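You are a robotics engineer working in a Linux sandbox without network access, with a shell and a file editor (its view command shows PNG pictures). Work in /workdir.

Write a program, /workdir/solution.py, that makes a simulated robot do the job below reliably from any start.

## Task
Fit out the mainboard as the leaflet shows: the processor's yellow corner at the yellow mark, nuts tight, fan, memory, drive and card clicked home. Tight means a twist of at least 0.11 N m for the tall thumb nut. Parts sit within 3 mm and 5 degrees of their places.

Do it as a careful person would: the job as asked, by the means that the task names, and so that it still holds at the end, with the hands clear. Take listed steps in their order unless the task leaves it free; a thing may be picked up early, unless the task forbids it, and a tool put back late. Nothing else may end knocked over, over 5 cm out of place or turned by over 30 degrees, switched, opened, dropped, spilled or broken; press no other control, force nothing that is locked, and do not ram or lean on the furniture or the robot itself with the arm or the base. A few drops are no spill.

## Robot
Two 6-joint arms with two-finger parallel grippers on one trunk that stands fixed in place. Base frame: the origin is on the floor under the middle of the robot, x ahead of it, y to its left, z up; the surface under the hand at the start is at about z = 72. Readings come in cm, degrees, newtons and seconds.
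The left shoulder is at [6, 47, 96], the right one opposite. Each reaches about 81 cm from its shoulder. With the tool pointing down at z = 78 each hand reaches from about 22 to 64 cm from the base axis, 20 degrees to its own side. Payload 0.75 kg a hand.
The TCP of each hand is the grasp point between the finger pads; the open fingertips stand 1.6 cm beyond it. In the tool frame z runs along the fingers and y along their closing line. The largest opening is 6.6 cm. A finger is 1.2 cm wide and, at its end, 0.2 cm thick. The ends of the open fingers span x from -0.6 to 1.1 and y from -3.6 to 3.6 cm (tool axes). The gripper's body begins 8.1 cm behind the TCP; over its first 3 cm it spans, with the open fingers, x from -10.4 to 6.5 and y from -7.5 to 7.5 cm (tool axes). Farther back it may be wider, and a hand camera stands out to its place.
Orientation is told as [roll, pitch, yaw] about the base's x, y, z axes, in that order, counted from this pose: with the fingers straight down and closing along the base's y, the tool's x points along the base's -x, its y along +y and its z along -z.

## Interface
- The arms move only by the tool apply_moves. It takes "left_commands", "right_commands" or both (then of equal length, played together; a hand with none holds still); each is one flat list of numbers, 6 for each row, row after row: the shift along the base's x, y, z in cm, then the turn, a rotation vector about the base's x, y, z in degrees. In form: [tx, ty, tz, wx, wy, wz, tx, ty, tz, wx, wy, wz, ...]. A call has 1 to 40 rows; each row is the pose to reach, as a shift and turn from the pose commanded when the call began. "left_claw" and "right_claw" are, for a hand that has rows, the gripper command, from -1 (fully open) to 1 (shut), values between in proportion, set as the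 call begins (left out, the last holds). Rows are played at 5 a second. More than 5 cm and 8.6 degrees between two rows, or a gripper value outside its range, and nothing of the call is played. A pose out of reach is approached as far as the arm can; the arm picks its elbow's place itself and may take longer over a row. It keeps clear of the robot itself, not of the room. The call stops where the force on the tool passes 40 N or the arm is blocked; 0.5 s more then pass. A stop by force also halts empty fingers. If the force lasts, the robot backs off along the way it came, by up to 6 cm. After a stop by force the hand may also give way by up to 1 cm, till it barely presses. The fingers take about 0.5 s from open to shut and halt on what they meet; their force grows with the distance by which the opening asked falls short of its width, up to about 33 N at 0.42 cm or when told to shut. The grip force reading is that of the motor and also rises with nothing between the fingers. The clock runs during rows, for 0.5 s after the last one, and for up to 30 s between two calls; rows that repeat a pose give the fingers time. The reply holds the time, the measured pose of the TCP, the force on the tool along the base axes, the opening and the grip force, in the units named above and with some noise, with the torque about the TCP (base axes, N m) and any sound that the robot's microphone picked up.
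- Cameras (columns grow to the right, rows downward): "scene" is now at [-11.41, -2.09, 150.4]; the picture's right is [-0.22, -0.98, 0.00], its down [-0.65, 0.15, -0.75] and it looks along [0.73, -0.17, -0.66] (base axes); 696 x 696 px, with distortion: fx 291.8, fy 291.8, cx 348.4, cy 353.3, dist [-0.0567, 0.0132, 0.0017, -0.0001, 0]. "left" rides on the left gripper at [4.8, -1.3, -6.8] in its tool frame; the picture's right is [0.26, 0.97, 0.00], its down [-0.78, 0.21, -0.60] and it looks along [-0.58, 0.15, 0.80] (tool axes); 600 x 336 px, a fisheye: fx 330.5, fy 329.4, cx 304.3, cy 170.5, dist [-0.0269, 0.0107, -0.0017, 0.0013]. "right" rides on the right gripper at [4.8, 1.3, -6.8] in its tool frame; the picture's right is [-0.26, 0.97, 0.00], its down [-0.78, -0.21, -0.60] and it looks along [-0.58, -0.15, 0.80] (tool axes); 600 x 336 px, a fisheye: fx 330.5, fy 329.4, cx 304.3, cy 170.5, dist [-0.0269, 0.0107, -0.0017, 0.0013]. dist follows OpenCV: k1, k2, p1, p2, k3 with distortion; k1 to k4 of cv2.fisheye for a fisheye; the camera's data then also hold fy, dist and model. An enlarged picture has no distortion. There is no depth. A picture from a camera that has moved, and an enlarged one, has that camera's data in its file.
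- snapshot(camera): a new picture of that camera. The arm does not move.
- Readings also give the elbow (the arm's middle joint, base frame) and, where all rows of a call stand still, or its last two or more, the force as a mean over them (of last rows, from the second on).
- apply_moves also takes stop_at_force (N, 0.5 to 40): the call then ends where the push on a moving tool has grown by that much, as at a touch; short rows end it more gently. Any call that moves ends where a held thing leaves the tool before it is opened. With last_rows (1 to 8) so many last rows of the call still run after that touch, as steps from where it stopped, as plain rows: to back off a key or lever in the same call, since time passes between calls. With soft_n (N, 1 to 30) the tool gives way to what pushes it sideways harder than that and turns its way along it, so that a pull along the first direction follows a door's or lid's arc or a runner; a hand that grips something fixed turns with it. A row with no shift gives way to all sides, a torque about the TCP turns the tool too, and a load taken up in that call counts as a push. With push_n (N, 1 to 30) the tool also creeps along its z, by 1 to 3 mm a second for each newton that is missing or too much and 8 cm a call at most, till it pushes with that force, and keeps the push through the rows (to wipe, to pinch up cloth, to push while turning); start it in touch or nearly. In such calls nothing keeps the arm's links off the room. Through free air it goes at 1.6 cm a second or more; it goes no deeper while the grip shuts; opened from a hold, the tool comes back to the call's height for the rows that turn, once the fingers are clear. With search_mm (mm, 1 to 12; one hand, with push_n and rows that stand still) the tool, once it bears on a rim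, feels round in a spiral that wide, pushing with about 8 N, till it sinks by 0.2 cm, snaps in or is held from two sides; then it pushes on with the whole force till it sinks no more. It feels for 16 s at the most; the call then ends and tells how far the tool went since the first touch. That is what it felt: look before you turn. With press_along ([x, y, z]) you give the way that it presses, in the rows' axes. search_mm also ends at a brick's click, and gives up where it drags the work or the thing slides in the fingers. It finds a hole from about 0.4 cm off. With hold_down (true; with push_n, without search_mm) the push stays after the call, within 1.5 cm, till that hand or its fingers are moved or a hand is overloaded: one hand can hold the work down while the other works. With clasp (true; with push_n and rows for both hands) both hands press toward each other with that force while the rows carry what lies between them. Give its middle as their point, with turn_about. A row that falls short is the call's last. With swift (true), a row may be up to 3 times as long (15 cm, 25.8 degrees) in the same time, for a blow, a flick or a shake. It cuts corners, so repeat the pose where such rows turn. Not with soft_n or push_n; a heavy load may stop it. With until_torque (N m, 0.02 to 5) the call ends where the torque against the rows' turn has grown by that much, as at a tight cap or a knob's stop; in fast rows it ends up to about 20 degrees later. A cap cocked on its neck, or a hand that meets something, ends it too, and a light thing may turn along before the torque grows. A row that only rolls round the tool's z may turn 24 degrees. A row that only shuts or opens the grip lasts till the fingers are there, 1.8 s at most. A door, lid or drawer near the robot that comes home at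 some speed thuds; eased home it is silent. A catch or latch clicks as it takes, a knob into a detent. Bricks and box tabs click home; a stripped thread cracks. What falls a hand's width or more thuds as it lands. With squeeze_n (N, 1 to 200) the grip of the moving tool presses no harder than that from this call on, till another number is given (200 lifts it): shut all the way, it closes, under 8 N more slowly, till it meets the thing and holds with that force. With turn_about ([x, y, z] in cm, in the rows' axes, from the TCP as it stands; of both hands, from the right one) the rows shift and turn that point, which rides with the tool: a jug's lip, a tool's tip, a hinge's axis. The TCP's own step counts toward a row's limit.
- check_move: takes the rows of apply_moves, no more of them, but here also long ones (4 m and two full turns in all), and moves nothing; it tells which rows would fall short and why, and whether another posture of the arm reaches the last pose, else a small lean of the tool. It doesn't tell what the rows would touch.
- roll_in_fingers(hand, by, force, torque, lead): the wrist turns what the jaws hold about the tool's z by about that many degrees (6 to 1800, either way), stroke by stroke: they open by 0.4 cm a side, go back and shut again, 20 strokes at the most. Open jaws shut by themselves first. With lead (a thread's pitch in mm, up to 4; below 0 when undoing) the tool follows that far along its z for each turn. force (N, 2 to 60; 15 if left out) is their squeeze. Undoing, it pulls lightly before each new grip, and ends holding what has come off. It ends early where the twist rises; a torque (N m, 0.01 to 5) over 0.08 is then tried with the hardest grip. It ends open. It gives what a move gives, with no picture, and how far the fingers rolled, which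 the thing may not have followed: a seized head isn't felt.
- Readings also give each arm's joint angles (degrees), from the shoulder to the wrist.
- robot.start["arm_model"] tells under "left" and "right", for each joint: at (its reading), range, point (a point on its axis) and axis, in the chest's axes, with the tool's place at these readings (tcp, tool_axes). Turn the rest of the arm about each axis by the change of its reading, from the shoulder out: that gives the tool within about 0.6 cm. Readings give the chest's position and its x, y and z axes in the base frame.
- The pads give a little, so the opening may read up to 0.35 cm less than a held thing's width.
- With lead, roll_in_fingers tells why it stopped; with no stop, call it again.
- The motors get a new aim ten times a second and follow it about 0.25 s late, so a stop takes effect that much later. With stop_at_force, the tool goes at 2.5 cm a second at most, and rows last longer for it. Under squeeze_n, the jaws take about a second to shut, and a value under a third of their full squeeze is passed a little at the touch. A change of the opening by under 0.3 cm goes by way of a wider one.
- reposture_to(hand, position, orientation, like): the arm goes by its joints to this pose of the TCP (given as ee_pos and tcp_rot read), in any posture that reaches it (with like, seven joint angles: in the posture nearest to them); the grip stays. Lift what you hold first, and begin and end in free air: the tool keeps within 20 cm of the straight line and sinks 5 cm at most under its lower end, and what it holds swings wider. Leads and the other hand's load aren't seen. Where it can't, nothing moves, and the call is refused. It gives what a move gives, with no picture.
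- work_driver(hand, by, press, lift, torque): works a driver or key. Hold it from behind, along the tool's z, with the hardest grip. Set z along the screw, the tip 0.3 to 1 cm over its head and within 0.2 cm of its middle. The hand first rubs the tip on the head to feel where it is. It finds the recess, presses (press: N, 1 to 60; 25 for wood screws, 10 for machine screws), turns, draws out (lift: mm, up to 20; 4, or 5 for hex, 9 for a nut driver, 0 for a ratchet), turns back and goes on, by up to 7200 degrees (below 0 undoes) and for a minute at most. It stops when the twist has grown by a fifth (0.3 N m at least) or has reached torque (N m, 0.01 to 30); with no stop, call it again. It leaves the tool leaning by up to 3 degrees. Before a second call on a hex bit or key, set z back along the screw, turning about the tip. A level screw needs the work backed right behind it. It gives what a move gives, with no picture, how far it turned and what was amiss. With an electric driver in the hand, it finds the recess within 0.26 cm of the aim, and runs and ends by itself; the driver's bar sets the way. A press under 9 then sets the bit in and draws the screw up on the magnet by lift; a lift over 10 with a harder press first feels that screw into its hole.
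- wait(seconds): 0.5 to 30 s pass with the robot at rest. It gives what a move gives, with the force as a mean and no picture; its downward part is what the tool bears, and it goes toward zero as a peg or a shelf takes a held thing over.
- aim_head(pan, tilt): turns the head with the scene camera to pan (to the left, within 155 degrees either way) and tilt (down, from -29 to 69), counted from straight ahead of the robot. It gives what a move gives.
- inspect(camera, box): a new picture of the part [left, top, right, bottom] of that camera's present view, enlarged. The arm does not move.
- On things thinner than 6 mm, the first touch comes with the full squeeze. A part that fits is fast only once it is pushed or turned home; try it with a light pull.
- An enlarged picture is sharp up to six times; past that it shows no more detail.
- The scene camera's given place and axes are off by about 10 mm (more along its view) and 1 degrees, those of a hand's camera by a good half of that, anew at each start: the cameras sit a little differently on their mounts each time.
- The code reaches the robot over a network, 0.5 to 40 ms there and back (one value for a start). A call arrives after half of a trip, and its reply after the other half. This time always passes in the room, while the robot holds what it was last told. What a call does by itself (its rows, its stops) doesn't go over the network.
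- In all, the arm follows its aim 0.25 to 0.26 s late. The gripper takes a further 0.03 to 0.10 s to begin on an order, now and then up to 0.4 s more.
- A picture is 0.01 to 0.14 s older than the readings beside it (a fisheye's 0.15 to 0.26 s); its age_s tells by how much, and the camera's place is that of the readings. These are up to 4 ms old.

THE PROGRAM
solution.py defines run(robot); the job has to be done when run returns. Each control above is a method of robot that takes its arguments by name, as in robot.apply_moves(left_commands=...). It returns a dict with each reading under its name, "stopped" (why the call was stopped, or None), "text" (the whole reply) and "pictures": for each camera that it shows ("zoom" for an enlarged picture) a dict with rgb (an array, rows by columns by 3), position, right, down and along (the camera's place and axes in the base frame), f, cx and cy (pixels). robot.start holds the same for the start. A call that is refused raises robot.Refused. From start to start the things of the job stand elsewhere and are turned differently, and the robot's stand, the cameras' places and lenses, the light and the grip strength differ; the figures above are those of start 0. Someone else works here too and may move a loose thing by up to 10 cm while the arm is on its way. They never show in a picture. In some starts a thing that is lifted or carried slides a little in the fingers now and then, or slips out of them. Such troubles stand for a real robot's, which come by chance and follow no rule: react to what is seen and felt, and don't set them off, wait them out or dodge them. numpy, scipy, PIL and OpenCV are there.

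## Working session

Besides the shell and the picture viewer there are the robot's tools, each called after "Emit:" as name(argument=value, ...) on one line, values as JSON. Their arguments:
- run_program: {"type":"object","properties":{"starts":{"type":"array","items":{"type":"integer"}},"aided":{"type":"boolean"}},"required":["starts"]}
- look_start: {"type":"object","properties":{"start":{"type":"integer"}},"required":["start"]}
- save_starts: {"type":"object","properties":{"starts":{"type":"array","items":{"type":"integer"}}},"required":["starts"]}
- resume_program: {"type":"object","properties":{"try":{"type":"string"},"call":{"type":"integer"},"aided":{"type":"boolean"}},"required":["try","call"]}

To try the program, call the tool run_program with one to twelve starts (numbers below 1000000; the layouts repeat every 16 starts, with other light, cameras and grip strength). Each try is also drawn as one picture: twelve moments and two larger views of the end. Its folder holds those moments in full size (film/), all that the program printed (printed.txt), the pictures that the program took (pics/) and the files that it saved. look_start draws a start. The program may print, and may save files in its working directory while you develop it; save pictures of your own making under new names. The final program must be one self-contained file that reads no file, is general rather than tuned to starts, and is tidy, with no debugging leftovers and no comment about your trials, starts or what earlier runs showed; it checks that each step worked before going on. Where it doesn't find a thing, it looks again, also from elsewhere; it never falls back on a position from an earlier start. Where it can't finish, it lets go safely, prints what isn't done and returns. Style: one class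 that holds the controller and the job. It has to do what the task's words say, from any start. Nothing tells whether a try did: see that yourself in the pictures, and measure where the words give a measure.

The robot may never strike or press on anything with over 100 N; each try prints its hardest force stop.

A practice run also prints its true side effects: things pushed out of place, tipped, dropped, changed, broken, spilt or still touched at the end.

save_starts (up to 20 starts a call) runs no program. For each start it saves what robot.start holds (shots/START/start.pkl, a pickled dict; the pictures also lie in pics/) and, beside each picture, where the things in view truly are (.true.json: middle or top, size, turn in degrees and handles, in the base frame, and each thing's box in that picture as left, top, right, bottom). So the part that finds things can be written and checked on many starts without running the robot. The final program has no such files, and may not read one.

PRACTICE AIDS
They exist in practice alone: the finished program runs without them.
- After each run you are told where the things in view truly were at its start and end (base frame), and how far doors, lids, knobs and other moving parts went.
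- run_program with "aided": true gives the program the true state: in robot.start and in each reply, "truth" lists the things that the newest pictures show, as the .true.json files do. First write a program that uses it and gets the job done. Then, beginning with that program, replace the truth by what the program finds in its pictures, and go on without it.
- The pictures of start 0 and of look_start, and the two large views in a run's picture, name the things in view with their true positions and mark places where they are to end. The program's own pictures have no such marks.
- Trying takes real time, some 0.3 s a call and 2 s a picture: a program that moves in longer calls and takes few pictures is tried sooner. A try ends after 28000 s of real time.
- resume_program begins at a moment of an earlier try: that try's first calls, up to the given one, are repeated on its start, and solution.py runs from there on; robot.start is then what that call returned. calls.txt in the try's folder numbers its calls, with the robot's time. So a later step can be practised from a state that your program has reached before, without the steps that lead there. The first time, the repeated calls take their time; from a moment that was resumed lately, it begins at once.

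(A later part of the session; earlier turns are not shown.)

```bash
cd /workdir; ls runs | tail -20; for d in runs/053*; do ls $d; done; for d in runs/053*; do echo == $d; grep -h "stroke\|DEEPER\|stance\|screw\|ROUND\|nut is" $d/log.txt 2>/dev/null | cut -c1-220 | sed -e 's/astray.*tilt/tilt/' | head -90; done
```

```text
048_start79
049_start53
049_start57
049_start61
049_start95
050_start35
050_start52
051_start0
051_start1
051_start2
051_start3
051_start4
051_start5
051_start6
051_start7
052_start8
053_start3
053_start44
053_start52
053_start60
calls.txt
film
film.png
log.pkl
log.txt
ov_0022.jpg
ov_0024.jpg
ov_0028.jpg
ov_0030.jpg
ov_0032.jpg
ov_0037.jpg
ov_0041.jpg
ov_0043.jpg
ov_0045.jpg
ov_0051.jpg
ov_0054.jpg
ov_0056.jpg
ov_0062.jpg
ov_0066.jpg
ov_0068.jpg
ov_0070.jpg
ov_0074.jpg
ov_0076.jpg
ov_0078.jpg
ov_0084.jpg
ov_0088.jpg
ov_0133.jpg
ov_0135.jpg
ov_0139.jpg
ov_0141.jpg
ov_0143.jpg
ov_0153.jpg
ov_0157.jpg
ov_0206.jpg
ov_0208.jpg
ov_0212.jpg
ov_0214.jpg
ov_0216.jpg
ov_0221.jpg
ov_0225.jpg
ov_0267.jpg
ov_0269.jpg
ov_0273.jpg
ov_0275.jpg
ov_0277.jpg
ov_0281.jpg
ov_0285.jpg
pics
printed.txt
solution.py
state_131.pkl
state_150.pkl
state_157.pkl
state_20.pkl
state_203.pkl
state_218.pkl
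state_225.pkl
state_265.pkl
state_278.pkl
state_285.pkl
state_326.pkl
state_34.pkl
state_41.pkl
state_59.pkl
state_66.pkl
state_81.pkl
state_88.pkl
view_0022.pkl
view_0024.pkl
view_0028.pkl
view_0030.pkl
view_0032.pkl
view_0037.pkl
view_0041.pkl
view_0043.pkl
view_0045.pkl
view_0051.pkl
view_0054.pkl
view_0056.pkl
view_0062.pkl
view_0066.pkl
view_0068.pkl
view_0070.pkl
view_0074.pkl
view_0076.pkl
view_0078.pkl
view_0084.pkl
view_0088.pkl
view_0133.pkl
view_0135.pkl
view_0139.pkl
view_0141.pkl
view_0143.pkl
view_0153.pkl
view_0157.pkl
view_0206.pkl
view_0208.pkl
view_0212.pkl
view_0214.pkl
view_0216.pkl
view_0221.pkl
view_0225.pkl
view_0267.pkl
view_0269.pkl
view_0273.pkl
view_0275.pkl
view_0277.pkl
view_0281.pkl
view_0285.pkl
calls.txt
film
film.png
log.pkl
log.txt
ov_0023.jpg
ov_0025.jpg
ov_0029.jpg
ov_0031.jpg
ov_0033.jpg
ov_0039.jpg
ov_0043.jpg
ov_0046.jpg
ov_0048.jpg
ov_0052.jpg
ov_0055.jpg
ov_0057.jpg
ov_0062.jpg
ov_0065.jpg
ov_0067.jpg
ov_0071.jpg
ov_0073.jpg
ov_0075.jpg
ov_0083.jpg
ov_0087.jpg
ov_0090.jpg
ov_0092.jpg
ov_0096.jpg
ov_0099.jpg
ov_0101.jpg
ov_0107.jpg
ov_0111.jpg
ov_0155.jpg
ov_0157.jpg
ov_0161.jpg
ov_0163.jpg
ov_0165.jpg
ov_0169.jpg
ov_0173.jpg
ov_0216.jpg
ov_0218.jpg
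ov_0222.jpg
ov_0224.jpg
ov_0226.jpg
ov_0230.jpg
ov_0234.jpg
ov_0278.jpg
ov_0280.jpg
ov_0282.jpg
ov_0284.jpg
ov_0288.jpg
ov_0290.jpg
ov_0292.jpg
ov_0297.jpg
ov_0300.jpg
ov_0302.jpg
ov_0306.jpg
ov_0308.jpg
ov_0310.jpg
ov_0314.jpg
ov_0318.jpg
pics
printed.txt
solution.py
state_104.pkl
state_111.pkl
state_153.pkl
state_166.pkl
state_173.pkl
state_20.pkl
state_213.pkl
state_227.pkl
state_234.pkl
state_275.pkl
state_292.pkl
state_311.pkl
state_318.pkl
state_358.pkl
state_36.pkl
state_43.pkl
state_57.pkl
state_80.pkl
state_87.pkl
view_0023.pkl
view_0025.pkl
view_0029.pkl
view_0031.pkl
view_0033.pkl
view_0039.pkl
view_0043.pkl
view_0046.pkl
view_0048.pkl
view_0052.pkl
view_0055.pkl
view_0057.pkl
view_0062.pkl
view_0065.pkl
view_0067.pkl
view_0071.pkl
view_0073.pkl
view_0075.pkl
view_0083.pkl
view_0087.pkl
view_0090.pkl
view_0092.pkl
view_0096.pkl
view_0099.pkl
view_0101.pkl
view_0107.pkl
view_0111.pkl
view_0155.pkl
view_0157.pkl
view_0161.pkl
view_0163.pkl
view_0165.pkl
view_0169.pkl
view_0173.pkl
view_0216.pkl
view_0218.pkl
view_0222.pkl
view_0224.pkl
view_0226.pkl
view_0230.pkl
view_0234.pkl
view_0278.pkl
view_0280.pkl
view_0282.pkl
view_0284.pkl
view_0288.pkl
view_0290.pkl
view_0292.pkl
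view_0297.pkl
view_0300.pkl
view_0302.pkl
view_0306.pkl
view_0308.pkl
view_0310.pkl
view_0314.pkl
view_0318.pkl
calls.txt
film
film.png
log.pkl
log.txt
ov_0022.jpg
ov_0024.jpg
ov_0028.jpg
ov_0030.jpg
ov_0032.jpg
ov_0036.jpg
ov_0040.jpg
ov_0042.jpg
ov_0044.jpg
ov_0048.jpg
ov_0050.jpg
ov_0052.jpg
ov_0058.jpg
ov_0062.jpg
ov_0064.jpg
ov_0066.jpg
ov_0070.jpg
ov_0072.jpg
ov_0074.jpg
ov_0080.jpg
ov_0084.jpg
ov_0129.jpg
ov_0131.jpg
ov_0135.jpg
ov_0137.jpg
ov_0139.jpg
ov_0143.jpg
ov_0147.jpg
ov_0194.jpg
ov_0196.jpg
ov_0200.jpg
ov_0202.jpg
ov_0204.jpg
ov_0208.jpg
ov_0212.jpg
ov_0261.jpg
ov_0263.jpg
ov_0267.jpg
ov_0269.jpg
ov_0271.jpg
ov_0280.jpg
ov_0284.jpg
pics
printed.txt
solution.py
state_127.pkl
state_140.pkl
state_147.pkl
state_191.pkl
state_20.pkl
state_205.pkl
state_212.pkl
state_259.pkl
state_277.pkl
state_284.pkl
state_325.pkl
state_33.pkl
state_40.pkl
state_55.pkl
state_62.pkl
state_77.pkl
state_84.pkl
view_0022.pkl
view_0024.pkl
view_0028.pkl
view_0030.pkl
view_0032.pkl
view_0036.pkl
view_0040.pkl
view_0042.pkl
view_0044.pkl
view_0048.pkl
view_0050.pkl
view_0052.pkl
view_0058.pkl
view_0062.pkl
view_0064.pkl
view_0066.pkl
view_0070.pkl
view_0072.pkl
view_0074.pkl
view_0080.pkl
view_0084.pkl
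view_0129.pkl
view_0131.pkl
view_0135.pkl
view_0137.pkl
view_0139.pkl
view_0143.pkl
view_0147.pkl
view_0194.pkl
view_0196.pkl
view_0200.pkl
view_0202.pkl
view_0204.pkl
view_0208.pkl
view_0212.pkl
view_0261.pkl
view_0263.pkl
view_0267.pkl
view_0269.pkl
view_0271.pkl
view_0280.pkl
view_0284.pkl
calls.txt
film
film.png
log.pkl
log.txt
ov_0023.jpg
ov_0025.jpg
ov_0029.jpg
ov_0031.jpg
ov_0033.jpg
ov_0037.jpg
ov_0051.jpg
ov_0053.jpg
ov_0067.jpg
ov_0069.jpg
ov_0073.jpg
ov_0075.jpg
ov_0077.jpg
ov_0081.jpg
ov_0085.jpg
ov_0088.jpg
ov_0090.jpg
ov_0094.jpg
ov_0097.jpg
ov_0099.jpg
ov_0104.jpg
ov_0107.jpg
ov_0109.jpg
ov_0116.jpg
ov_0118.jpg
ov_0120.jpg
ov_0129.jpg
ov_0133.jpg
ov_0135.jpg
ov_0137.jpg
ov_0143.jpg
ov_0145.jpg
ov_0147.jpg
ov_0157.jpg
ov_0162.jpg
ov_0164.jpg
ov_0170.jpg
ov_0175.jpg
ov_0177.jpg
ov_0181.jpg
ov_0185.jpg
ov_0230.jpg
ov_0232.jpg
ov_0236.jpg
ov_0238.jpg
ov_0240.jpg
ov_0246.jpg
ov_0250.jpg
ov_0293.jpg
ov_0295.jpg
ov_0299.jpg
ov_0301.jpg
ov_0303.jpg
ov_0309.jpg
ov_0313.jpg
ov_0358.jpg
ov_0360.jpg
ov_0364.jpg
ov_0366.jpg
ov_0368.jpg
ov_0372.jpg
ov_0376.jpg
pics
printed.txt
solution.py
state_126.pkl
state_133.pkl
state_154.pkl
state_167.pkl
state_178.pkl
state_185.pkl
state_20.pkl
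state_228.pkl
state_243.pkl
state_250.pkl
state_290.pkl
state_306.pkl
state_313.pkl
state_34.pkl
state_356.pkl
state_369.pkl
state_376.pkl
state_419.pkl
state_78.pkl
state_85.pkl
state_99.pkl
view_0023.pkl
view_0025.pkl
view_0029.pkl
view_0031.pkl
view_0033.pkl
view_0037.pkl
view_0051.pkl
view_0053.pkl
view_0067.pkl
view_0069.pkl
view_0073.pkl
view_0075.pkl
view_0077.pkl
view_0081.pkl
view_0085.pkl
view_0088.pkl
view_0090.pkl
view_0094.pkl
view_0097.pkl
view_0099.pkl
view_0104.pkl
view_0107.pkl
view_0109.pkl
view_0116.pkl
view_0118.pkl
view_0120.pkl
view_0129.pkl
view_0133.pkl
view_0135.pkl
view_0137.pkl
view_0143.pkl
view_0145.pkl
view_0147.pkl
view_0157.pkl
view_0162.pkl
view_0164.pkl
view_0170.pkl
view_0175.pkl
view_0177.pkl
view_0181.pkl
view_0185.pkl
view_0230.pkl
view_0232.pkl
view_0236.pkl
view_0238.pkl
view_0240.pkl
view_0246.pkl
view_0250.pkl
view_0293.pkl
view_0295.pkl
view_0299.pkl
view_0301.pkl
view_0303.pkl
view_0309.pkl
view_0313.pkl
view_0358.pkl
view_0360.pkl
view_0364.pkl
view_0366.pkl
view_0368.pkl
view_0372.pkl
view_0376.pkl
== runs/053_start3
[88 181s] checkpoint screw
[88 181s] stance 161 left [135   9 180] 2.7 [50. 54. 54. -2. 60. -1.]
[88 181s] stance 60 left [135   9 180] 4.2 [50. 54. 54. -2. 60. -1.]
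[88 181s] stance 40 left [135   9 180] 5.3 [50. 54. 54. -2. 60. -1.]
[88 181s] stance 28 left [135   9 180] 6.9 [50. 54. 54. -2. 60. -1.]
[94 190s] stroke 38 33 twist -0.061 tilt 0 1.52 23.7 
[97 194s] stroke 38 67 twist -0.06 tilt 0 1.49 23.0 
[100 198s] stroke 38 100 twist -0.022 tilt 0 1.5 23.2 
[103 202s] stroke 38 133 twist 0.014 tilt 0 1.48 23.3 
[106 206s] stroke 38 166 twist -0.07 tilt 0 1.51 23.0 
[110 215s] stroke 322 488 twist 0.029 tilt 3 1.53 10.9 
[113 224s] stroke 322 811 twist -0.008 tilt 3 1.52 10.7 
[116 232s] stroke 322 1133 twist -0.016 tilt 3 1.55 12.3 
[119 240s] stroke 322 1455 twist 0.014 tilt 3 1.51 10.9 
[122 249s] stroke 322 1777 twist 0.007 tilt 3 1.51 10.0 
[125 257s] stroke 322 2099 twist -0.0 tilt 3 1.51 11.0 
[129 263s] stroke 81 2179 twist -0.033 tilt 6 1.54 11.7 ([45.9, 2.3, 78.4], -125.0)
[131 266s] screw 2179 2179 [-0.06 -0.06 -0.02  0.01 -0.07] []
[157 309s] checkpoint screw
[157 309s] stance 161 right [225   6 180] 3.0 [46. 53. 54. -0. 69.  0.]
[157 309s] stance 60 right [225   6 180] 4.5 [46. 53. 54. -0. 69.  0.]
[157 309s] stance 40 right [225   6 180] 5.7 [46. 53. 54. -0. 69.  0.]
[157 309s] stance 28 right [225   9 180] 7.3 [46. 51. 60. -0. 63.  0.]
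[165 330s] stroke 38 35 twist -0.034 tilt 0 1.46 23.0 
[168 334s] stroke 38 70 twist -0.012 tilt 0 1.47 23.3 
[171 338s] stroke 38 105 twist -0.036 tilt 0 1.47 23.1 
[174 343s] stroke 38 140 twist 0.023 tilt 0 1.51 22.9 
[177 347s] stroke 38 175 twist 0.01 tilt 0 1.45 23.0 
[181 355s] stroke 322 496 twist -0.011 tilt 2 1.55 10.4 
[184 365s] stroke 322 818 twist 0.01 tilt 2 1.54 10.4 
[187 374s] stroke 322 1140 twist -0.008 tilt 2 1.52 11.0 
[190 383s] stroke 322 1461 twist 0.045 tilt 1 1.51 10.2 
[193 392s] stroke 322 1783 twist 0.034 tilt 1 1.55 10.1 
[197 400s] stroke 322 2105 twist -0.015 tilt 1 1.54 10.2 ([45.9, -5.5, 78.4], -100.0)
[201 406s] stroke 75 2179 twist -0.002 tilt 4 1.57 11.2 ([45.9, -5.5, 78.4], -178.0)
[203 409s] screw 2179 2179 [-0.03 -0.01 -0.04  0.02  0.01] []
[225 453s] checkpoint screw
[225 453s] stance 161 left [135   3 180] 1.7 [54. 50. 62. -2. 63.  5.]
[225 453s] stance 60 left [120   3 180] 3.3 [ 54.  50.  62.  -2.  63. -11.]
[225 453s] stance 40 left [120   3 180] 4.5 [ 54.  50.  62.  -2.  63. -11.]
[225 453s] stance 28 left [120   3 180] 6.1 [ 54.  50.  62.  -2.  63. -11.]
[231 463s] stroke 38 36 twist -0.021 tilt 0 1.44 23.1 
[234 467s] stroke 38 73 twist -0.067 tilt 0 1.49 23.5 
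[237 471s] stroke 38 108 twist -0.056 tilt 0 1.48 22.9 
[240 475s] stroke 38 144 twist -0.032 tilt 0 1.47 22.9 
[244 484s] stroke 322 466 twist -0.012 tilt 1 1.5 11.4 
[247 493s] stroke 322 788 twist 0.03 tilt 1 1.52 10.7 
[250 501s] stroke 322 1110 twist 0.027 tilt 1 1.5 10.3 
[253 510s] stroke 322 1431 twist 0.024 tilt 1 1.5 10.3 
[256 518s] stroke 322 1753 twist 0.021 tilt 1 1.5 11.7 
[259 526s] stroke 322 2074 twist 0.053 tilt 1 1.51 10.3 
[263 532s] stroke 106 2179 twist 0.048 tilt 3 1.54 11.1 ([40.0, 2.4, 78.4], 140.0)
[265 536s] screw 2179 2179 [-0.02 -0.07 -0.06 -0.03] []
[285 571s] checkpoint screw
[285 571s] stance 161 right [225   3 180] 2.2 [50. 47. 68. -0. 66.  5.]
[285 571s] stance 60 right [225   3 180] 3.8 [50. 47. 68. -0. 66.  5.]
[285 571s] stance 40 right [225   3 180] 5.0 [50. 47. 68. -0. 66.  5.]
[285 571s] stance 28 right [225   3 180] 6.6 [50. 47. 68. -0. 66.  5.]
[292 590s] stroke 38 36 twist 0.007 tilt 0 1.48 23.2 
[295 594s] stroke 38 72 twist -0.028 tilt 0 1.49 23.0 
[298 599s] stroke 38 107 twist -0.046 tilt 0 1.48 23.1 
[301 603s] stroke 38 143 twist -0.042 tilt 0 1.52 23.1 
[305 612s] stroke 322 464 twist 0.009 tilt 1 1.55 10.8 
[308 620s] stroke 322 785 twist -0.018 tilt 1 1.53 10.8 
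[311 629s] stroke 322 1107 twist 0.018 tilt 1 1.52 9.9 
[314 638s] stroke 322 1428 twist 0.06 tilt 1 1.49 11.0 
[317 646s] stroke 322 1749 twist 0.001 tilt 1 1.49 10.3 
[320 655s] stroke 322 2070 twist 0.037 tilt 1 1.49 11.1 
[324 661s] stroke 110 2179 twist 0.049 tilt 3 1.58 10.7 ([39.9, -5.4, 78.4], -45.0)
[326 664s] screw 2179 2179 [ 0.01 -0.03 -0.05 -0.04] []
[326 664s] stance 20 right [225   3 180] 8.1 [50. 47. 68. -1. 65.  5.]
[333 674s] stroke 38 2214 twist 0.104 tilt 0 1.48 22.7 
[337 678s] stroke 38 2250 twist 0.026 tilt 0 1.48 22.6 
[341 682s] stroke 38 2286 twist -0.047 tilt 0 1.5 23.2 
[345 687s] stroke 38 2322 twist 0.018 tilt 0 1.48 22.5 
[349 691s] stroke 38 2358 twist 0.023 tilt 0 1.48 23.2 
[350 691s] ROUND 0 [-3. -4.] right 3 turned [28. 10.  3.  3.  1.] twist [ 0.1   0.03 -0.05  0.02  0.02] idle -0.04
[352 695s] stance 20 left [135   9 180] 9.7 [50. 54. 54. -2. 61. -0.]
[360 712s] stroke 38 2212 twist 0.077 tilt 0 1.48 23.0 
[364 717s] stroke 38 2245 twist 0.093 tilt 0 1.52 22.8 
[368 721s] stroke 38 2279 twist 0.086 tilt 0 1.49 22.9 
[369 721s] ROUND 0 [3. 4.] left 9 turned [ 1. -0. -0.] twist [0.08 0.09 0.09] idle -0.06
[371 724s] stance 20 left [120   3 180] 8.2 [ 54.  49.  63.  -1.  62. -12.]
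[378 732s] stroke 38 2216 twist 0.003 tilt 0 1.48 23.6 
[382 737s] stroke 38 2251 twist 0.056 tilt 0 1.46 22.6 
[386 741s] stroke 38 2287 twist 0.071 tilt 0 1.48 23.3 
[390 746s] stroke 38 2323 twist 0.131 tilt 0 1.38 23.1 
[394 750s] stroke 38 2359 twist 0.032 tilt 0 1.51 23.1 
[395 750s] ROUND 0 [-3.  4.] left 3 turned [37. 33.  5.  8.  3.] twist [0.   0.06 0.07 0.13 0.03] idle -0.04
[397 753s] stance 20 right [225   9 180] 9.4 [46. 51. 60. -0. 63. -0.]
== runs/053_start44
[111 241s] checkpoint screw
[111 241s] stance 161 right [ 0  0 48] 1.4 [42. 45. 71. -2. 63. -8.]
[111 241s] stance 60 right [ 0  0 12] 3.0 [42. 45. 71. -2. 63. 28.]
[111 241s] stance 40 right [225   3 180] 4.2 [42. 43. 75. -2. 58. -6.]
[111 241s] stance 28 right [225   3 180] 5.8 [42. 43. 75. -2. 58. -6.]
[119 257s] stroke 38 38 twist -0.006 tilt 0 1.5 32.6 
[122 261s] stroke 38 76 twist -0.021 tilt 0 1.46 32.7 
[125 265s] stroke 38 113 twist 0.007 tilt 0 1.48 33.2 
[128 270s] stroke 38 150 twist -0.024 tilt 0 1.46 33.3 
[132 279s] stroke 322 472 twist 0.007 tilt 0 1.53 9.6 
[135 288s] stroke 322 793 twist 0.016 tilt 0 1.51 9.5 
[138 296s] stroke 322 1114 twist 0.059 tilt 0 1.54 9.8 
[141 305s] stroke 322 1436 twist 0.005 tilt 0 1.5 10.1 
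[144 314s] stroke 322 1757 twist 0.048 tilt 0 1.52 9.5 
[147 322s] stroke 322 2078 twist 0.008 tilt 0 1.53 9.8 
[151 328s] stroke 102 2180 twist -0.042 tilt 0 1.5 9.8 ([45.9, -12.7, 78.4], -158.0)
[153 331s] screw 2180 2180 [-0.01 -0.02  0.01 -0.02] []
[173 366s] checkpoint screw
[173 366s] stance 161 right [ 0  0 24] 1.2 [35. 37. 87. -2. 55.  9.]
[173 366s] stance 60 right [ 0  0 12] 2.8 [35. 37. 87. -2. 55. 21.]
[173 366s] stance 40 right [ 0  0 12] 4.0 [35. 37. 87. -2. 55. 21.]
[173 366s] stance 28 right [ 0  0 12] 5.6 [35. 37. 87. -2. 55. 21.]
[179 378s] stroke 38 37 twist 0.047 tilt 0 1.51 33.1 
[182 382s] stroke 38 75 twist -0.048 tilt 0 1.48 33.5 
[185 386s] stroke 38 113 twist -0.034 tilt 0 1.45 32.8 
[188 390s] stroke 38 151 twist -0.042 tilt 0 1.48 32.5 
[192 399s] stroke 322 472 twist -0.006 tilt 0 1.49 10.1 
[195 408s] stroke 322 794 twist 0.019 tilt 0 1.55 9.4 
[198 416s] stroke 322 1115 twist 0.007 tilt 0 1.54 10.0 
[201 425s] stroke 322 1437 twist -0.04 tilt 0 1.5 9.8 
[204 433s] stroke 322 1758 twist 0.082 tilt 0 1.55 10.0 
[207 443s] stroke 322 2080 twist -0.017 tilt 0 1.5 9.6 
[211 449s] stroke 100 2180 twist -0.039 tilt 0 1.52 9.9 ([45.9, -20.5, 78.4], -102.0)
[213 452s] screw 2180 2180 [ 0.05 -0.05 -0.03 -0.04] []
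[234 494s] checkpoint screw
[234 494s] stance 161 right [ 0  0 36] 1.9 [47. 37. 85. -2. 56.  8.]
[234 494s] stance 60 right [ 0  0 12] 3.5 [47. 37. 85. -2. 56. 32.]
[234 494s] stance 40 right [  0   0 276] 4.7 [ 47.  37.  85.  -2.  56. 128.]
[234 494s] stance 28 right [ 0  0 24] 6.3 [47. 37. 85. -2. 56. 20.]
[241 513s] stroke 38 38 twist -0.052 tilt 0 1.47 33.0 
[244 517s] stroke 38 75 twist -0.094 tilt 0 1.51 33.4 
[247 521s] stroke 38 112 twist -0.026 tilt 0 1.49 32.9 
[250 526s] stroke 38 148 twist -0.029 tilt 0 1.47 32.9 
[254 535s] stroke 322 470 twist 0.016 tilt 0 1.51 9.2 
[257 543s] stroke 322 791 twist 0.04 tilt 0 1.54 9.9 
[260 552s] stroke 322 1112 twist 0.042 tilt 0 1.53 9.8 
[263 561s] stroke 322 1434 twist 0.074 tilt 0 1.53 10.0 
[266 569s] stroke 322 1755 twist 0.04 tilt 0 1.49 9.8 
[269 578s] stroke 322 2077 twist 0.013 tilt 0 1.54 9.8 
[273 584s] stroke 103 2180 twist -0.016 tilt 1 1.5 9.9 ([39.9, -12.7, 78.4], -150.0)
[275 587s] screw 2180 2180 [-0.05 -0.09 -0.03 -0.03] []
[318 670s] checkpoint screw
[318 670s] stance 161 right [ 0  0 48] 1.1 [ 40.  29. 101.  -3.  49. -10.]
[318 670s] stance 60 right [ 0  0 12] 2.7 [ 40.  29. 101.  -3.  49.  26.]
[318 670s] stance 40 right [ 0  0 12] 4.0 [ 40.  29. 101.  -3.  49.  26.]
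[318 670s] stance 28 right [ 0  0 12] 5.6 [ 40.  29. 101.  -3.  49.  26.]
[324 680s] stroke 38 38 twist 0.035 tilt 0 1.45 33.3 
[327 684s] stroke 38 76 twist 0.112 tilt 0 1.47 32.8 
[330 688s] stroke 38 114 twist -0.026 tilt 0 1.5 33.4 
[333 692s] stroke 38 151 twist 0.06 tilt 0 1.47 32.7 
[337 701s] stroke 322 473 twist 0.049 tilt 0 1.56 10.2 
[340 709s] stroke 322 794 twist -0.029 tilt 0 1.53 9.9 
[343 718s] stroke 322 1115 twist -0.027 tilt 0 1.56 9.6 
[346 727s] stroke 322 1436 twist 0.015 tilt 0 1.54 10.1 
[349 735s] stroke 322 1758 twist 0.032 tilt 0 1.52 9.8 
[352 744s] stroke 322 2079 twist -0.027 tilt 0 1.53 9.3 
[356 750s] stroke 101 2179 twist 0.035 tilt -1 1.54 10.3 ([39.8, -20.5, 78.4], 39.0)
[358 753s] screw 2179 2179 [ 0.04  0.11 -0.03  0.06] []
[358 753s] stance 20 right [ 0  0 48] 7.7 [ 39.  29. 101.  -2.  48. -11.]
[368 766s] stroke 38 2217 twist 0.053 tilt 0 1.45 32.4 
[372 771s] stroke 38 2254 twist 0.242 tilt 0 1.46 32.7 
[376 775s] stroke 38 2291 twist 0.27 tilt 0 1.44 33.1 
[383 783s] stroke 38 2328 twist 0.268 tilt 0 1.48 32.7 
[390 792s] stroke 38 2365 twist 0.273 tilt 0 1.47 33.0 
[394 796s] stroke 38 2403 twist 0.274 tilt 0 1.47 32.8 
[395 796s] ROUND 0 [-3. -4.] right 0 turned [26. 27. 25.  1.  1.  1.] twist [0.05 0.24 0.27 0.27 0.27 0.27] idle 0.05
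[397 799s] stance 20 right [  0   0 264] 7.8 [ 47.  37.  86.  -2.  55. 140.]
[404 811s] stroke 38 2217 twist -0.008 tilt 0 1.45 32.9 
[408 815s] stroke 38 2253 twist 0.062 tilt 0 1.48 33.2 
[412 820s] stroke 38 2289 twist 0.159 tilt 0 1.47 32.9 
[416 824s] stroke 38 2325 twist 0.18 tilt 0 1.47 33.0 
[420 828s] stroke 38 2362 twist 0.015 tilt 0 1.49 32.7 
[424 832s] stroke 38 2398 twist 0.235 tilt 0 1.43 32.7 
[428 836s] stroke 38 2434 twist 0.167 tilt 0 1.46 32.5 
[429 836s] ROUND 0 [-3.  4.] right 0 turned [37. 34. 26. 10.  1.  1.  1.] twist [-0.01  0.06  0.16  0.18  0.02  0.23  0.17] idle -0.04
[431 840s] stance 20 right [225   3 180] 7.9 [42. 43. 74. -2. 58. -5.]
[438 852s] stroke 38 2215 twist 0.177 tilt 0 1.47 33.3 
[442 856s] stroke 38 2250 twist 0.185 tilt 0 1.46 33.1 
[446 861s] stroke 38 2285 twist 0.066 tilt 0 1.43 32.3 
[450 865s] stroke 38 2321 twist 0.064 tilt 0 1.48 32.9 
== runs/053_start52
[84 181s] checkpoint screw
[84 181s] stance 161 left [120  18 204] 5.8 [43. 58. 48.  6. 58.  4.]
[84 181s] stance 60 left [135  18 180] 6.8 [45. 57. 49. -0. 56. -1.]
[84 181s] stance 40 left [135  18 180] 7.6 [45. 57. 49. -0. 56. -1.]
[84 181s] stance 28 left [135  18 180] 8.9 [45. 57. 49. -0. 56. -1.]
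[90 191s] stroke 38 29 twist -0.009 tilt 0 1.48 32.2 
[93 195s] stroke 38 58 twist -0.005 tilt 0 1.46 31.8 
[96 199s] stroke 38 87 twist 0.008 tilt 0 1.47 31.6 
[99 203s] stroke 38 115 twist -0.024 tilt 0 1.48 32.0 
[102 208s] stroke 38 144 twist -0.011 tilt 0 1.48 31.8 
[106 217s] stroke 322 467 twist 0.05 tilt 13 1.74 11.8 
[109 226s] stroke 322 789 twist 0.019 tilt 13 1.76 10.5 
[112 236s] stroke 322 1112 twist -0.003 tilt 13 1.75 11.6 
[115 244s] stroke 322 1434 twist -0.042 tilt 13 1.7 10.7 
[118 254s] stroke 322 1757 twist -0.037 tilt 13 1.69 11.9 
[121 262s] stroke 322 2080 twist -0.052 tilt 12 1.68 10.4 
[125 268s] stroke 100 2177 twist 0.03 tilt 7 1.58 10.9 ([50.9, 2.3, 78.4], -97.0)
[127 272s] screw 2177 2177 [-0.01 -0.    0.01 -0.02 -0.01] []
[147 308s] checkpoint screw
[147 308s] stance 161 right [225  12 180] 4.3 [42. 56. 51.  2. 61. -3.]
[147 308s] stance 60 right [225  12 180] 5.7 [42. 56. 51.  2. 61. -3.]
[147 308s] stance 40 right [225  12 180] 6.8 [42. 56. 51.  2. 61. -3.]
[147 308s] stance 28 right [225  12 180] 8.3 [42. 56. 51.  2. 61. -3.]
[154 327s] stroke 38 32 twist -0.039 tilt 0 1.45 32.2 
[157 331s] stroke 38 64 twist -0.005 tilt 0 1.48 32.4 
[160 336s] stroke 38 97 twist -0.031 tilt 0 1.45 31.9 
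[163 340s] stroke 38 128 twist -0.082 tilt 0 1.43 31.8 
[166 344s] stroke 38 160 twist -0.014 tilt 0 1.43 32.2 
[170 354s] stroke 322 483 twist 0.036 tilt 4 1.52 10.0 
[173 362s] stroke 322 805 twist -0.024 tilt 4 1.55 10.2 
[176 371s] stroke 322 1127 twist 0.047 tilt 4 1.54 9.9 
[179 380s] stroke 322 1449 twist 0.021 tilt 4 1.54 9.9 
[182 389s] stroke 322 1771 twist 0.002 tilt 3 1.55 9.2 
[185 398s] stroke 322 2093 twist 0.005 tilt 4 1.52 9.6 
[189 405s] stroke 87 2178 twist -0.011 tilt 8 1.58 11.1 ([50.9, -5.5, 78.4], 140.0)
[191 408s] screw 2178 2178 [-0.04 -0.   -0.03 -0.08 -0.01] []
[212 448s] checkpoint screw
[212 448s] stance 161 left [135   9 180] 2.8 [49. 54. 54. -1. 64.  4.]
[212 448s] stance 60 left [135   9 180] 4.2 [49. 54. 54. -1. 64.  4.]
[212 448s] stance 40 left [135   9 180] 5.4 [49. 54. 54. -1. 64.  4.]
[212 448s] stance 28 left [135   9 180] 6.9 [49. 54. 54. -1. 64.  4.]
[218 462s] stroke 38 34 twist -0.046 tilt 0 1.48 32.1 
[221 466s] stroke 38 67 twist -0.058 tilt 0 1.46 32.0 
[224 471s] stroke 38 101 twist -0.071 tilt 0 1.49 32.3 
[227 475s] stroke 38 135 twist -0.044 tilt 0 1.47 32.4 
[230 479s] stroke 38 168 twist -0.046 tilt 0 1.48 31.4 
[234 489s] stroke 322 491 twist -0.007 tilt 3 1.55 10.0 
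[237 498s] stroke 322 813 twist -0.012 tilt 3 1.56 10.0 
[243 512s] stroke 322 1136 twist -0.01 tilt 3 1.51 9.7 
[246 521s] stroke 322 1458 twist 0.05 tilt 3 1.49 10.0 
[249 530s] stroke 322 1780 twist -0.042 tilt 3 1.51 9.6 
[253 538s] stroke 322 2102 twist -0.004 tilt 3 1.53 9.8 ([44.9, 2.4, 78.4], -166.0)
[257 544s] stroke 78 2178 twist 0.042 tilt 6 1.53 10.5 ([44.9, 2.4, 78.4], 177.0)
[259 548s] screw 2178 2178 [-0.05 -0.06 -0.07 -0.04 -0.05] []
[284 592s] checkpoint screw
[284 592s] stance 161 right [225   3 180] 2.6 [47. 52. 56.  1. 69.  1.]
[284 592s] stance 60 right [225   6 180] 4.2 [47. 50. 61.  1. 63.  1.]
[284 592s] stance 40 right [225   6 180] 5.4 [47. 50. 61.  1. 63.  1.]
[284 592s] stance 28 right [225   6 180] 7.0 [47. 50. 61.  1. 63.  1.]
[291 611s] stroke 38 36 twist 0.006 tilt 0 1.48 32.5 
[294 616s] stroke 38 73 twist -0.019 tilt 0 1.5 32.0 
[297 620s] stroke 38 108 twist -0.038 tilt 0 1.45 32.1 
[300 624s] stroke 38 144 twist -0.025 tilt 0 1.46 32.1 
[304 633s] stroke 322 466 twist 0.032 tilt 1 1.51 9.2 
[307 643s] stroke 322 788 twist -0.022 tilt 1 1.52 9.2 
[310 652s] stroke 322 1110 twist -0.01 tilt 1 1.52 9.6 
[313 661s] stroke 322 1432 twist -0.03 tilt 1 1.53 9.5 
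[316 671s] stroke 322 1755 twist 0.007 tilt 1 1.51 9.5 
[319 680s] stroke 322 2077 twist -0.044 tilt 1 1.52 9.5 
[323 686s] stroke 103 2179 twist 0.054 tilt 3 1.53 9.7 ([44.9, -5.4, 78.4], 12.0)
[325 690s] screw 2179 2179 [ 0.01 -0.02 -0.04 -0.02] []
[325 690s] stance 20 right [225   6 180] 8.4 [47. 50. 62.  1. 62.  2.]
[332 700s] stroke 38 2213 twist 0.145 tilt 0 1.45 32.6 
[336 704s] stroke 38 2247 twist 0.189 tilt 0 1.46 31.9 
[340 708s] stroke 38 2281 twist 0.115 tilt 0 1.48 31.6 
[344 712s] stroke 38 2315 twist 0.081 tilt 0 1.48 32.3 
[348 717s] stroke 38 2350 twist 0.086 tilt 0 1.44 31.7 
[349 717s] ROUND 0 [-3. -4.] right 6 turned [29. 25.  6.  1.  2.] twist [0.15 0.19 0.11 0.08 0.09] idle -0.02
[351 721s] stance 20 left [135  18 180] 11.4 [45. 57. 50. -0. 55. -1.]
[359 738s] stroke 38 2206 twist 0.137 tilt 0 1.45 31.8 
[363 743s] stroke 38 2234 twist 0.121 tilt 0 1.48 31.8 
[367 747s] stroke 38 2263 twist 0.041 tilt 0 1.44 31.9 
[368 747s] ROUND 0 [3. 4.] left 18 turned [3. 3. 8.] twist [0.14 0.12 0.04] idle -0.01
[370 751s] stance 20 left [135   9 180] 8.9 [49. 53. 55. -1. 63.  4.]
[377 760s] stroke 38 2212 twist -0.007 tilt 0 1.47 31.4 
[381 764s] stroke 38 2245 twist 0.098 tilt 0 1.48 32.1 
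[385 769s] stroke 38 2278 twist 0.144 tilt 0 1.46 31.6 
[389 773s] stroke 38 2310 twist 0.15 tilt 0 1.48 32.0 
[393 777s] stroke 38 2343 twist 0.209 tilt 0 1.47 32.0 
[397 782s] stroke 38 2376 twist 0.127 tilt 0 1.44 32.2 
== runs/053_start60
[185 363s] checkpoint screw
[185 363s] stance 161 right [ 0  0 48] 1.4 [42. 46. 69. -2. 65. -8.]
[185 363s] stance 60 right [225   3 180] 3.0 [42. 44. 73. -2. 60. -5.]
[185 363s] stance 40 right [225   3 180] 4.2 [42. 44. 73. -2. 60. -5.]
[185 363s] stance 28 right [225   3 180] 5.8 [42. 44. 73. -2. 60. -5.]
[191 376s] stroke 38 38 twist 0.061 tilt 0 1.48 27.2 
[194 380s] stroke 38 76 twist 0.029 tilt 0 1.51 27.1 
[197 385s] stroke 38 113 twist -0.024 tilt 0 1.5 26.9 
[200 389s] stroke 38 150 twist -0.042 tilt 0 1.48 26.4 
[207 402s] stroke 322 472 twist -0.019 tilt 0 1.52 9.9 
[210 410s] stroke 322 793 twist 0.036 tilt 0 1.52 10.6 
[213 419s] stroke 322 1115 twist 0.028 tilt 0 1.5 10.4 
[216 427s] stroke 322 1436 twist 0.067 tilt 0 1.53 9.8 
[219 436s] stroke 322 1757 twist 0.006 tilt 0 1.48 10.7 
[222 444s] stroke 322 2079 twist -0.001 tilt 0 1.52 10.8 
[226 450s] stroke 101 2179 twist -0.015 tilt 1 1.51 9.7 ([45.9, -12.7, 78.4], -70.0)
[228 453s] screw 2179 2179 [ 0.06  0.03 -0.02 -0.04] []
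[250 492s] checkpoint screw
[250 492s] stance 161 right [ 0  0 24] 1.2 [35. 37. 87. -2. 55.  9.]
[250 492s] stance 60 right [ 0  0 12] 2.8 [35. 37. 87. -2. 55. 21.]
[250 492s] stance 40 right [ 0  0 12] 4.0 [35. 37. 87. -2. 55. 21.]
[250 492s] stance 28 right [ 0  0 12] 5.6 [35. 37. 87. -2. 55. 21.]
[256 504s] stroke 38 37 twist 0.055 tilt 0 1.51 26.6 
[259 508s] stroke 38 75 twist -0.02 tilt 0 1.48 27.1 
[262 512s] stroke 38 113 twist -0.043 tilt 0 1.49 26.7 
[265 516s] stroke 38 150 twist -0.047 tilt 0 1.46 27.2 
[269 525s] stroke 322 471 twist 0.08 tilt 0 1.5 10.8 
[272 534s] stroke 322 793 twist -0.002 tilt 0 1.5 10.2 
[275 542s] stroke 322 1115 twist 0.035 tilt 0 1.53 9.9 
[278 550s] stroke 322 1437 twist -0.03 tilt 0 1.51 10.0 
[281 559s] stroke 322 1758 twist 0.029 tilt 0 1.53 10.1 
[284 567s] stroke 322 2080 twist 0.032 tilt 0 1.53 10.3 
[288 573s] stroke 100 2179 twist -0.046 tilt 0 1.5 10.9 ([45.9, -20.5, 78.4], -104.0)
[290 576s] screw 2179 2179 [ 0.06 -0.02 -0.04 -0.05] []
[313 620s] checkpoint screw
[313 620s] stance 161 right [ 0  0 48] 1.9 [47. 37. 85. -2. 56. -4.]
[313 620s] stance 60 right [  0   0 336] 3.5 [47. 37. 85. -2. 56. 68.]
[313 620s] stance 40 right [ 0  0 12] 4.7 [47. 37. 85. -2. 56. 32.]
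[313 620s] stance 28 right [ 0  0 24] 6.3 [47. 37. 85. -2. 56. 20.]
[322 643s] stroke 38 38 twist -0.065 tilt 0 1.47 26.8 
[325 647s] stroke 38 76 twist -0.034 tilt 0 1.5 27.2 
[328 651s] stroke 38 113 twist -0.035 tilt 0 1.48 27.2 
[331 655s] stroke 38 151 twist 0.001 tilt 0 1.46 27.3 
[335 664s] stroke 322 472 twist 0.021 tilt 0 1.53 9.3 
[338 672s] stroke 322 794 twist 0.025 tilt 0 1.5 10.3 
[341 680s] stroke 322 1115 twist 0.013 tilt 0 1.49 10.0 
[344 689s] stroke 322 1436 twist 0.016 tilt 0 1.52 9.8 
[347 697s] stroke 322 1757 twist -0.067 tilt 0 1.54 9.9 
[350 706s] stroke 322 2078 twist 0.019 tilt 0 1.52 9.9 
[354 711s] stroke 102 2179 twist -0.028 tilt 0 1.55 10.2 ([39.9, -12.7, 78.4], -161.0)
[356 715s] screw 2179 2179 [-0.07 -0.03 -0.04  0.  ] []
[376 750s] checkpoint screw
[376 750s] stance 161 right [ 0  0 36] 1.1 [ 39.  29. 101.  -2.  49.   1.]
[376 750s] stance 60 right [ 0  0 12] 2.7 [ 39.  29. 101.  -2.  49.  25.]
[376 750s] stance 40 right [ 0  0 12] 4.0 [ 39.  29. 101.  -2.  49.  25.]
[376 750s] stance 28 right [ 0  0 12] 5.6 [ 39.  29. 101.  -2.  49.  25.]
[382 762s] stroke 38 37 twist 0.069 tilt 0 1.45 27.7 
[388 771s] stroke 38 75 twist -0.084 tilt 0 1.46 26.9 
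[391 775s] stroke 38 111 twist -0.069 tilt 0 1.49 26.8 
[394 779s] stroke 38 148 twist -0.082 tilt 0 1.47 26.6 
[398 788s] stroke 322 469 twist -0.026 tilt 0 1.5 9.9 
[401 796s] stroke 322 791 twist 0.049 tilt 0 1.49 9.8 
[404 805s] stroke 322 1113 twist 0.045 tilt 0 1.54 9.6 
[407 813s] stroke 322 1434 twist 0.029 tilt 0 1.54 10.2 
[410 822s] stroke 322 1755 twist 0.04 tilt 0 1.49 10.2 
[413 830s] stroke 322 2076 twist 0.077 tilt -1 1.57 10.2 
[417 836s] stroke 104 2179 twist 0.081 tilt 1 1.52 10.5 ([39.9, -20.5, 78.4], -150.0)
[419 839s] screw 2179 2179 [ 0.07 -0.08 -0.07 -0.08] []
[419 839s] stance 20 right [ 0  0 48] 7.7 [ 39.  29. 101.  -2.  49. -11.]
[426 849s] stroke 38 2217 twist 0.114 tilt 0 1.46 27.1 
[430 854s] stroke 38 2254 twist 0.162 tilt 0 1.48 26.8 
[434 858s] stroke 38 2292 twist 0.167 tilt 0 1.46 26.6 
[441 866s] stroke 38 2330 twist 0.106 tilt 0 1.49 27.4 
[445 870s] stroke 38 2367 twist 0.167 tilt 0 1.49 26.9 
[446 870s] ROUND 0 [-3. -4.] right 0 turned [37.  7. 15. -0.  1.] twist [0.11 0.16 0.17 0.11 0.17] idle -0.08
[448 874s] stance 20 right [ 0  0 36] 7.8 [47. 37. 86. -2. 56.  8.]
[455 882s] stroke 38 2217 twist 0.096 tilt 0 1.47 27.0 
[459 886s] stroke 38 2255 twist 0.228 tilt 0 1.47 27.0 
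[463 891s] stroke 38 2292 twist 0.128 tilt 0 1.47 26.6 
[467 895s] stroke 38 2330 twist 0.085 tilt 0 1.47 27.0 
[471 899s] stroke 38 2367 twist 0.09 tilt 0 1.48 26.9 
[472 899s] ROUND 0 [-3.  4.] right 0 turned [39. 33.  5.  1.  1.] twist [0.1  0.23 0.13 0.09 0.09] idle -0.03
[474 902s] stance 20 right [225   3 180] 7.9 [42. 43. 74. -2. 58. -5.]
[481 911s] stroke 38 2214 twist 0.171 tilt 0 1.49 27.6 
[485 915s] stroke 38 2249 twist 0.146 tilt 0 1.5 26.9 
[489 920s] stroke 38 2284 twist 0.105 tilt 0 1.49 27.0 
[493 924s] stroke 38 2320 twist 0.117 tilt 0 1.44 27.1 
[494 924s] ROUND 0 [3. 4.] right 3 turned [26.  2.  1. -0.] twist [0.17 0.15 0.11 0.12] idle 0.0
[496 927s] stance 20 right [ 0  0 24] 7.8 [35. 36. 87. -3. 55.  9.]
[503 935s] stroke 38 2216 twist 0.189 tilt 0 1.48 27.3 
```

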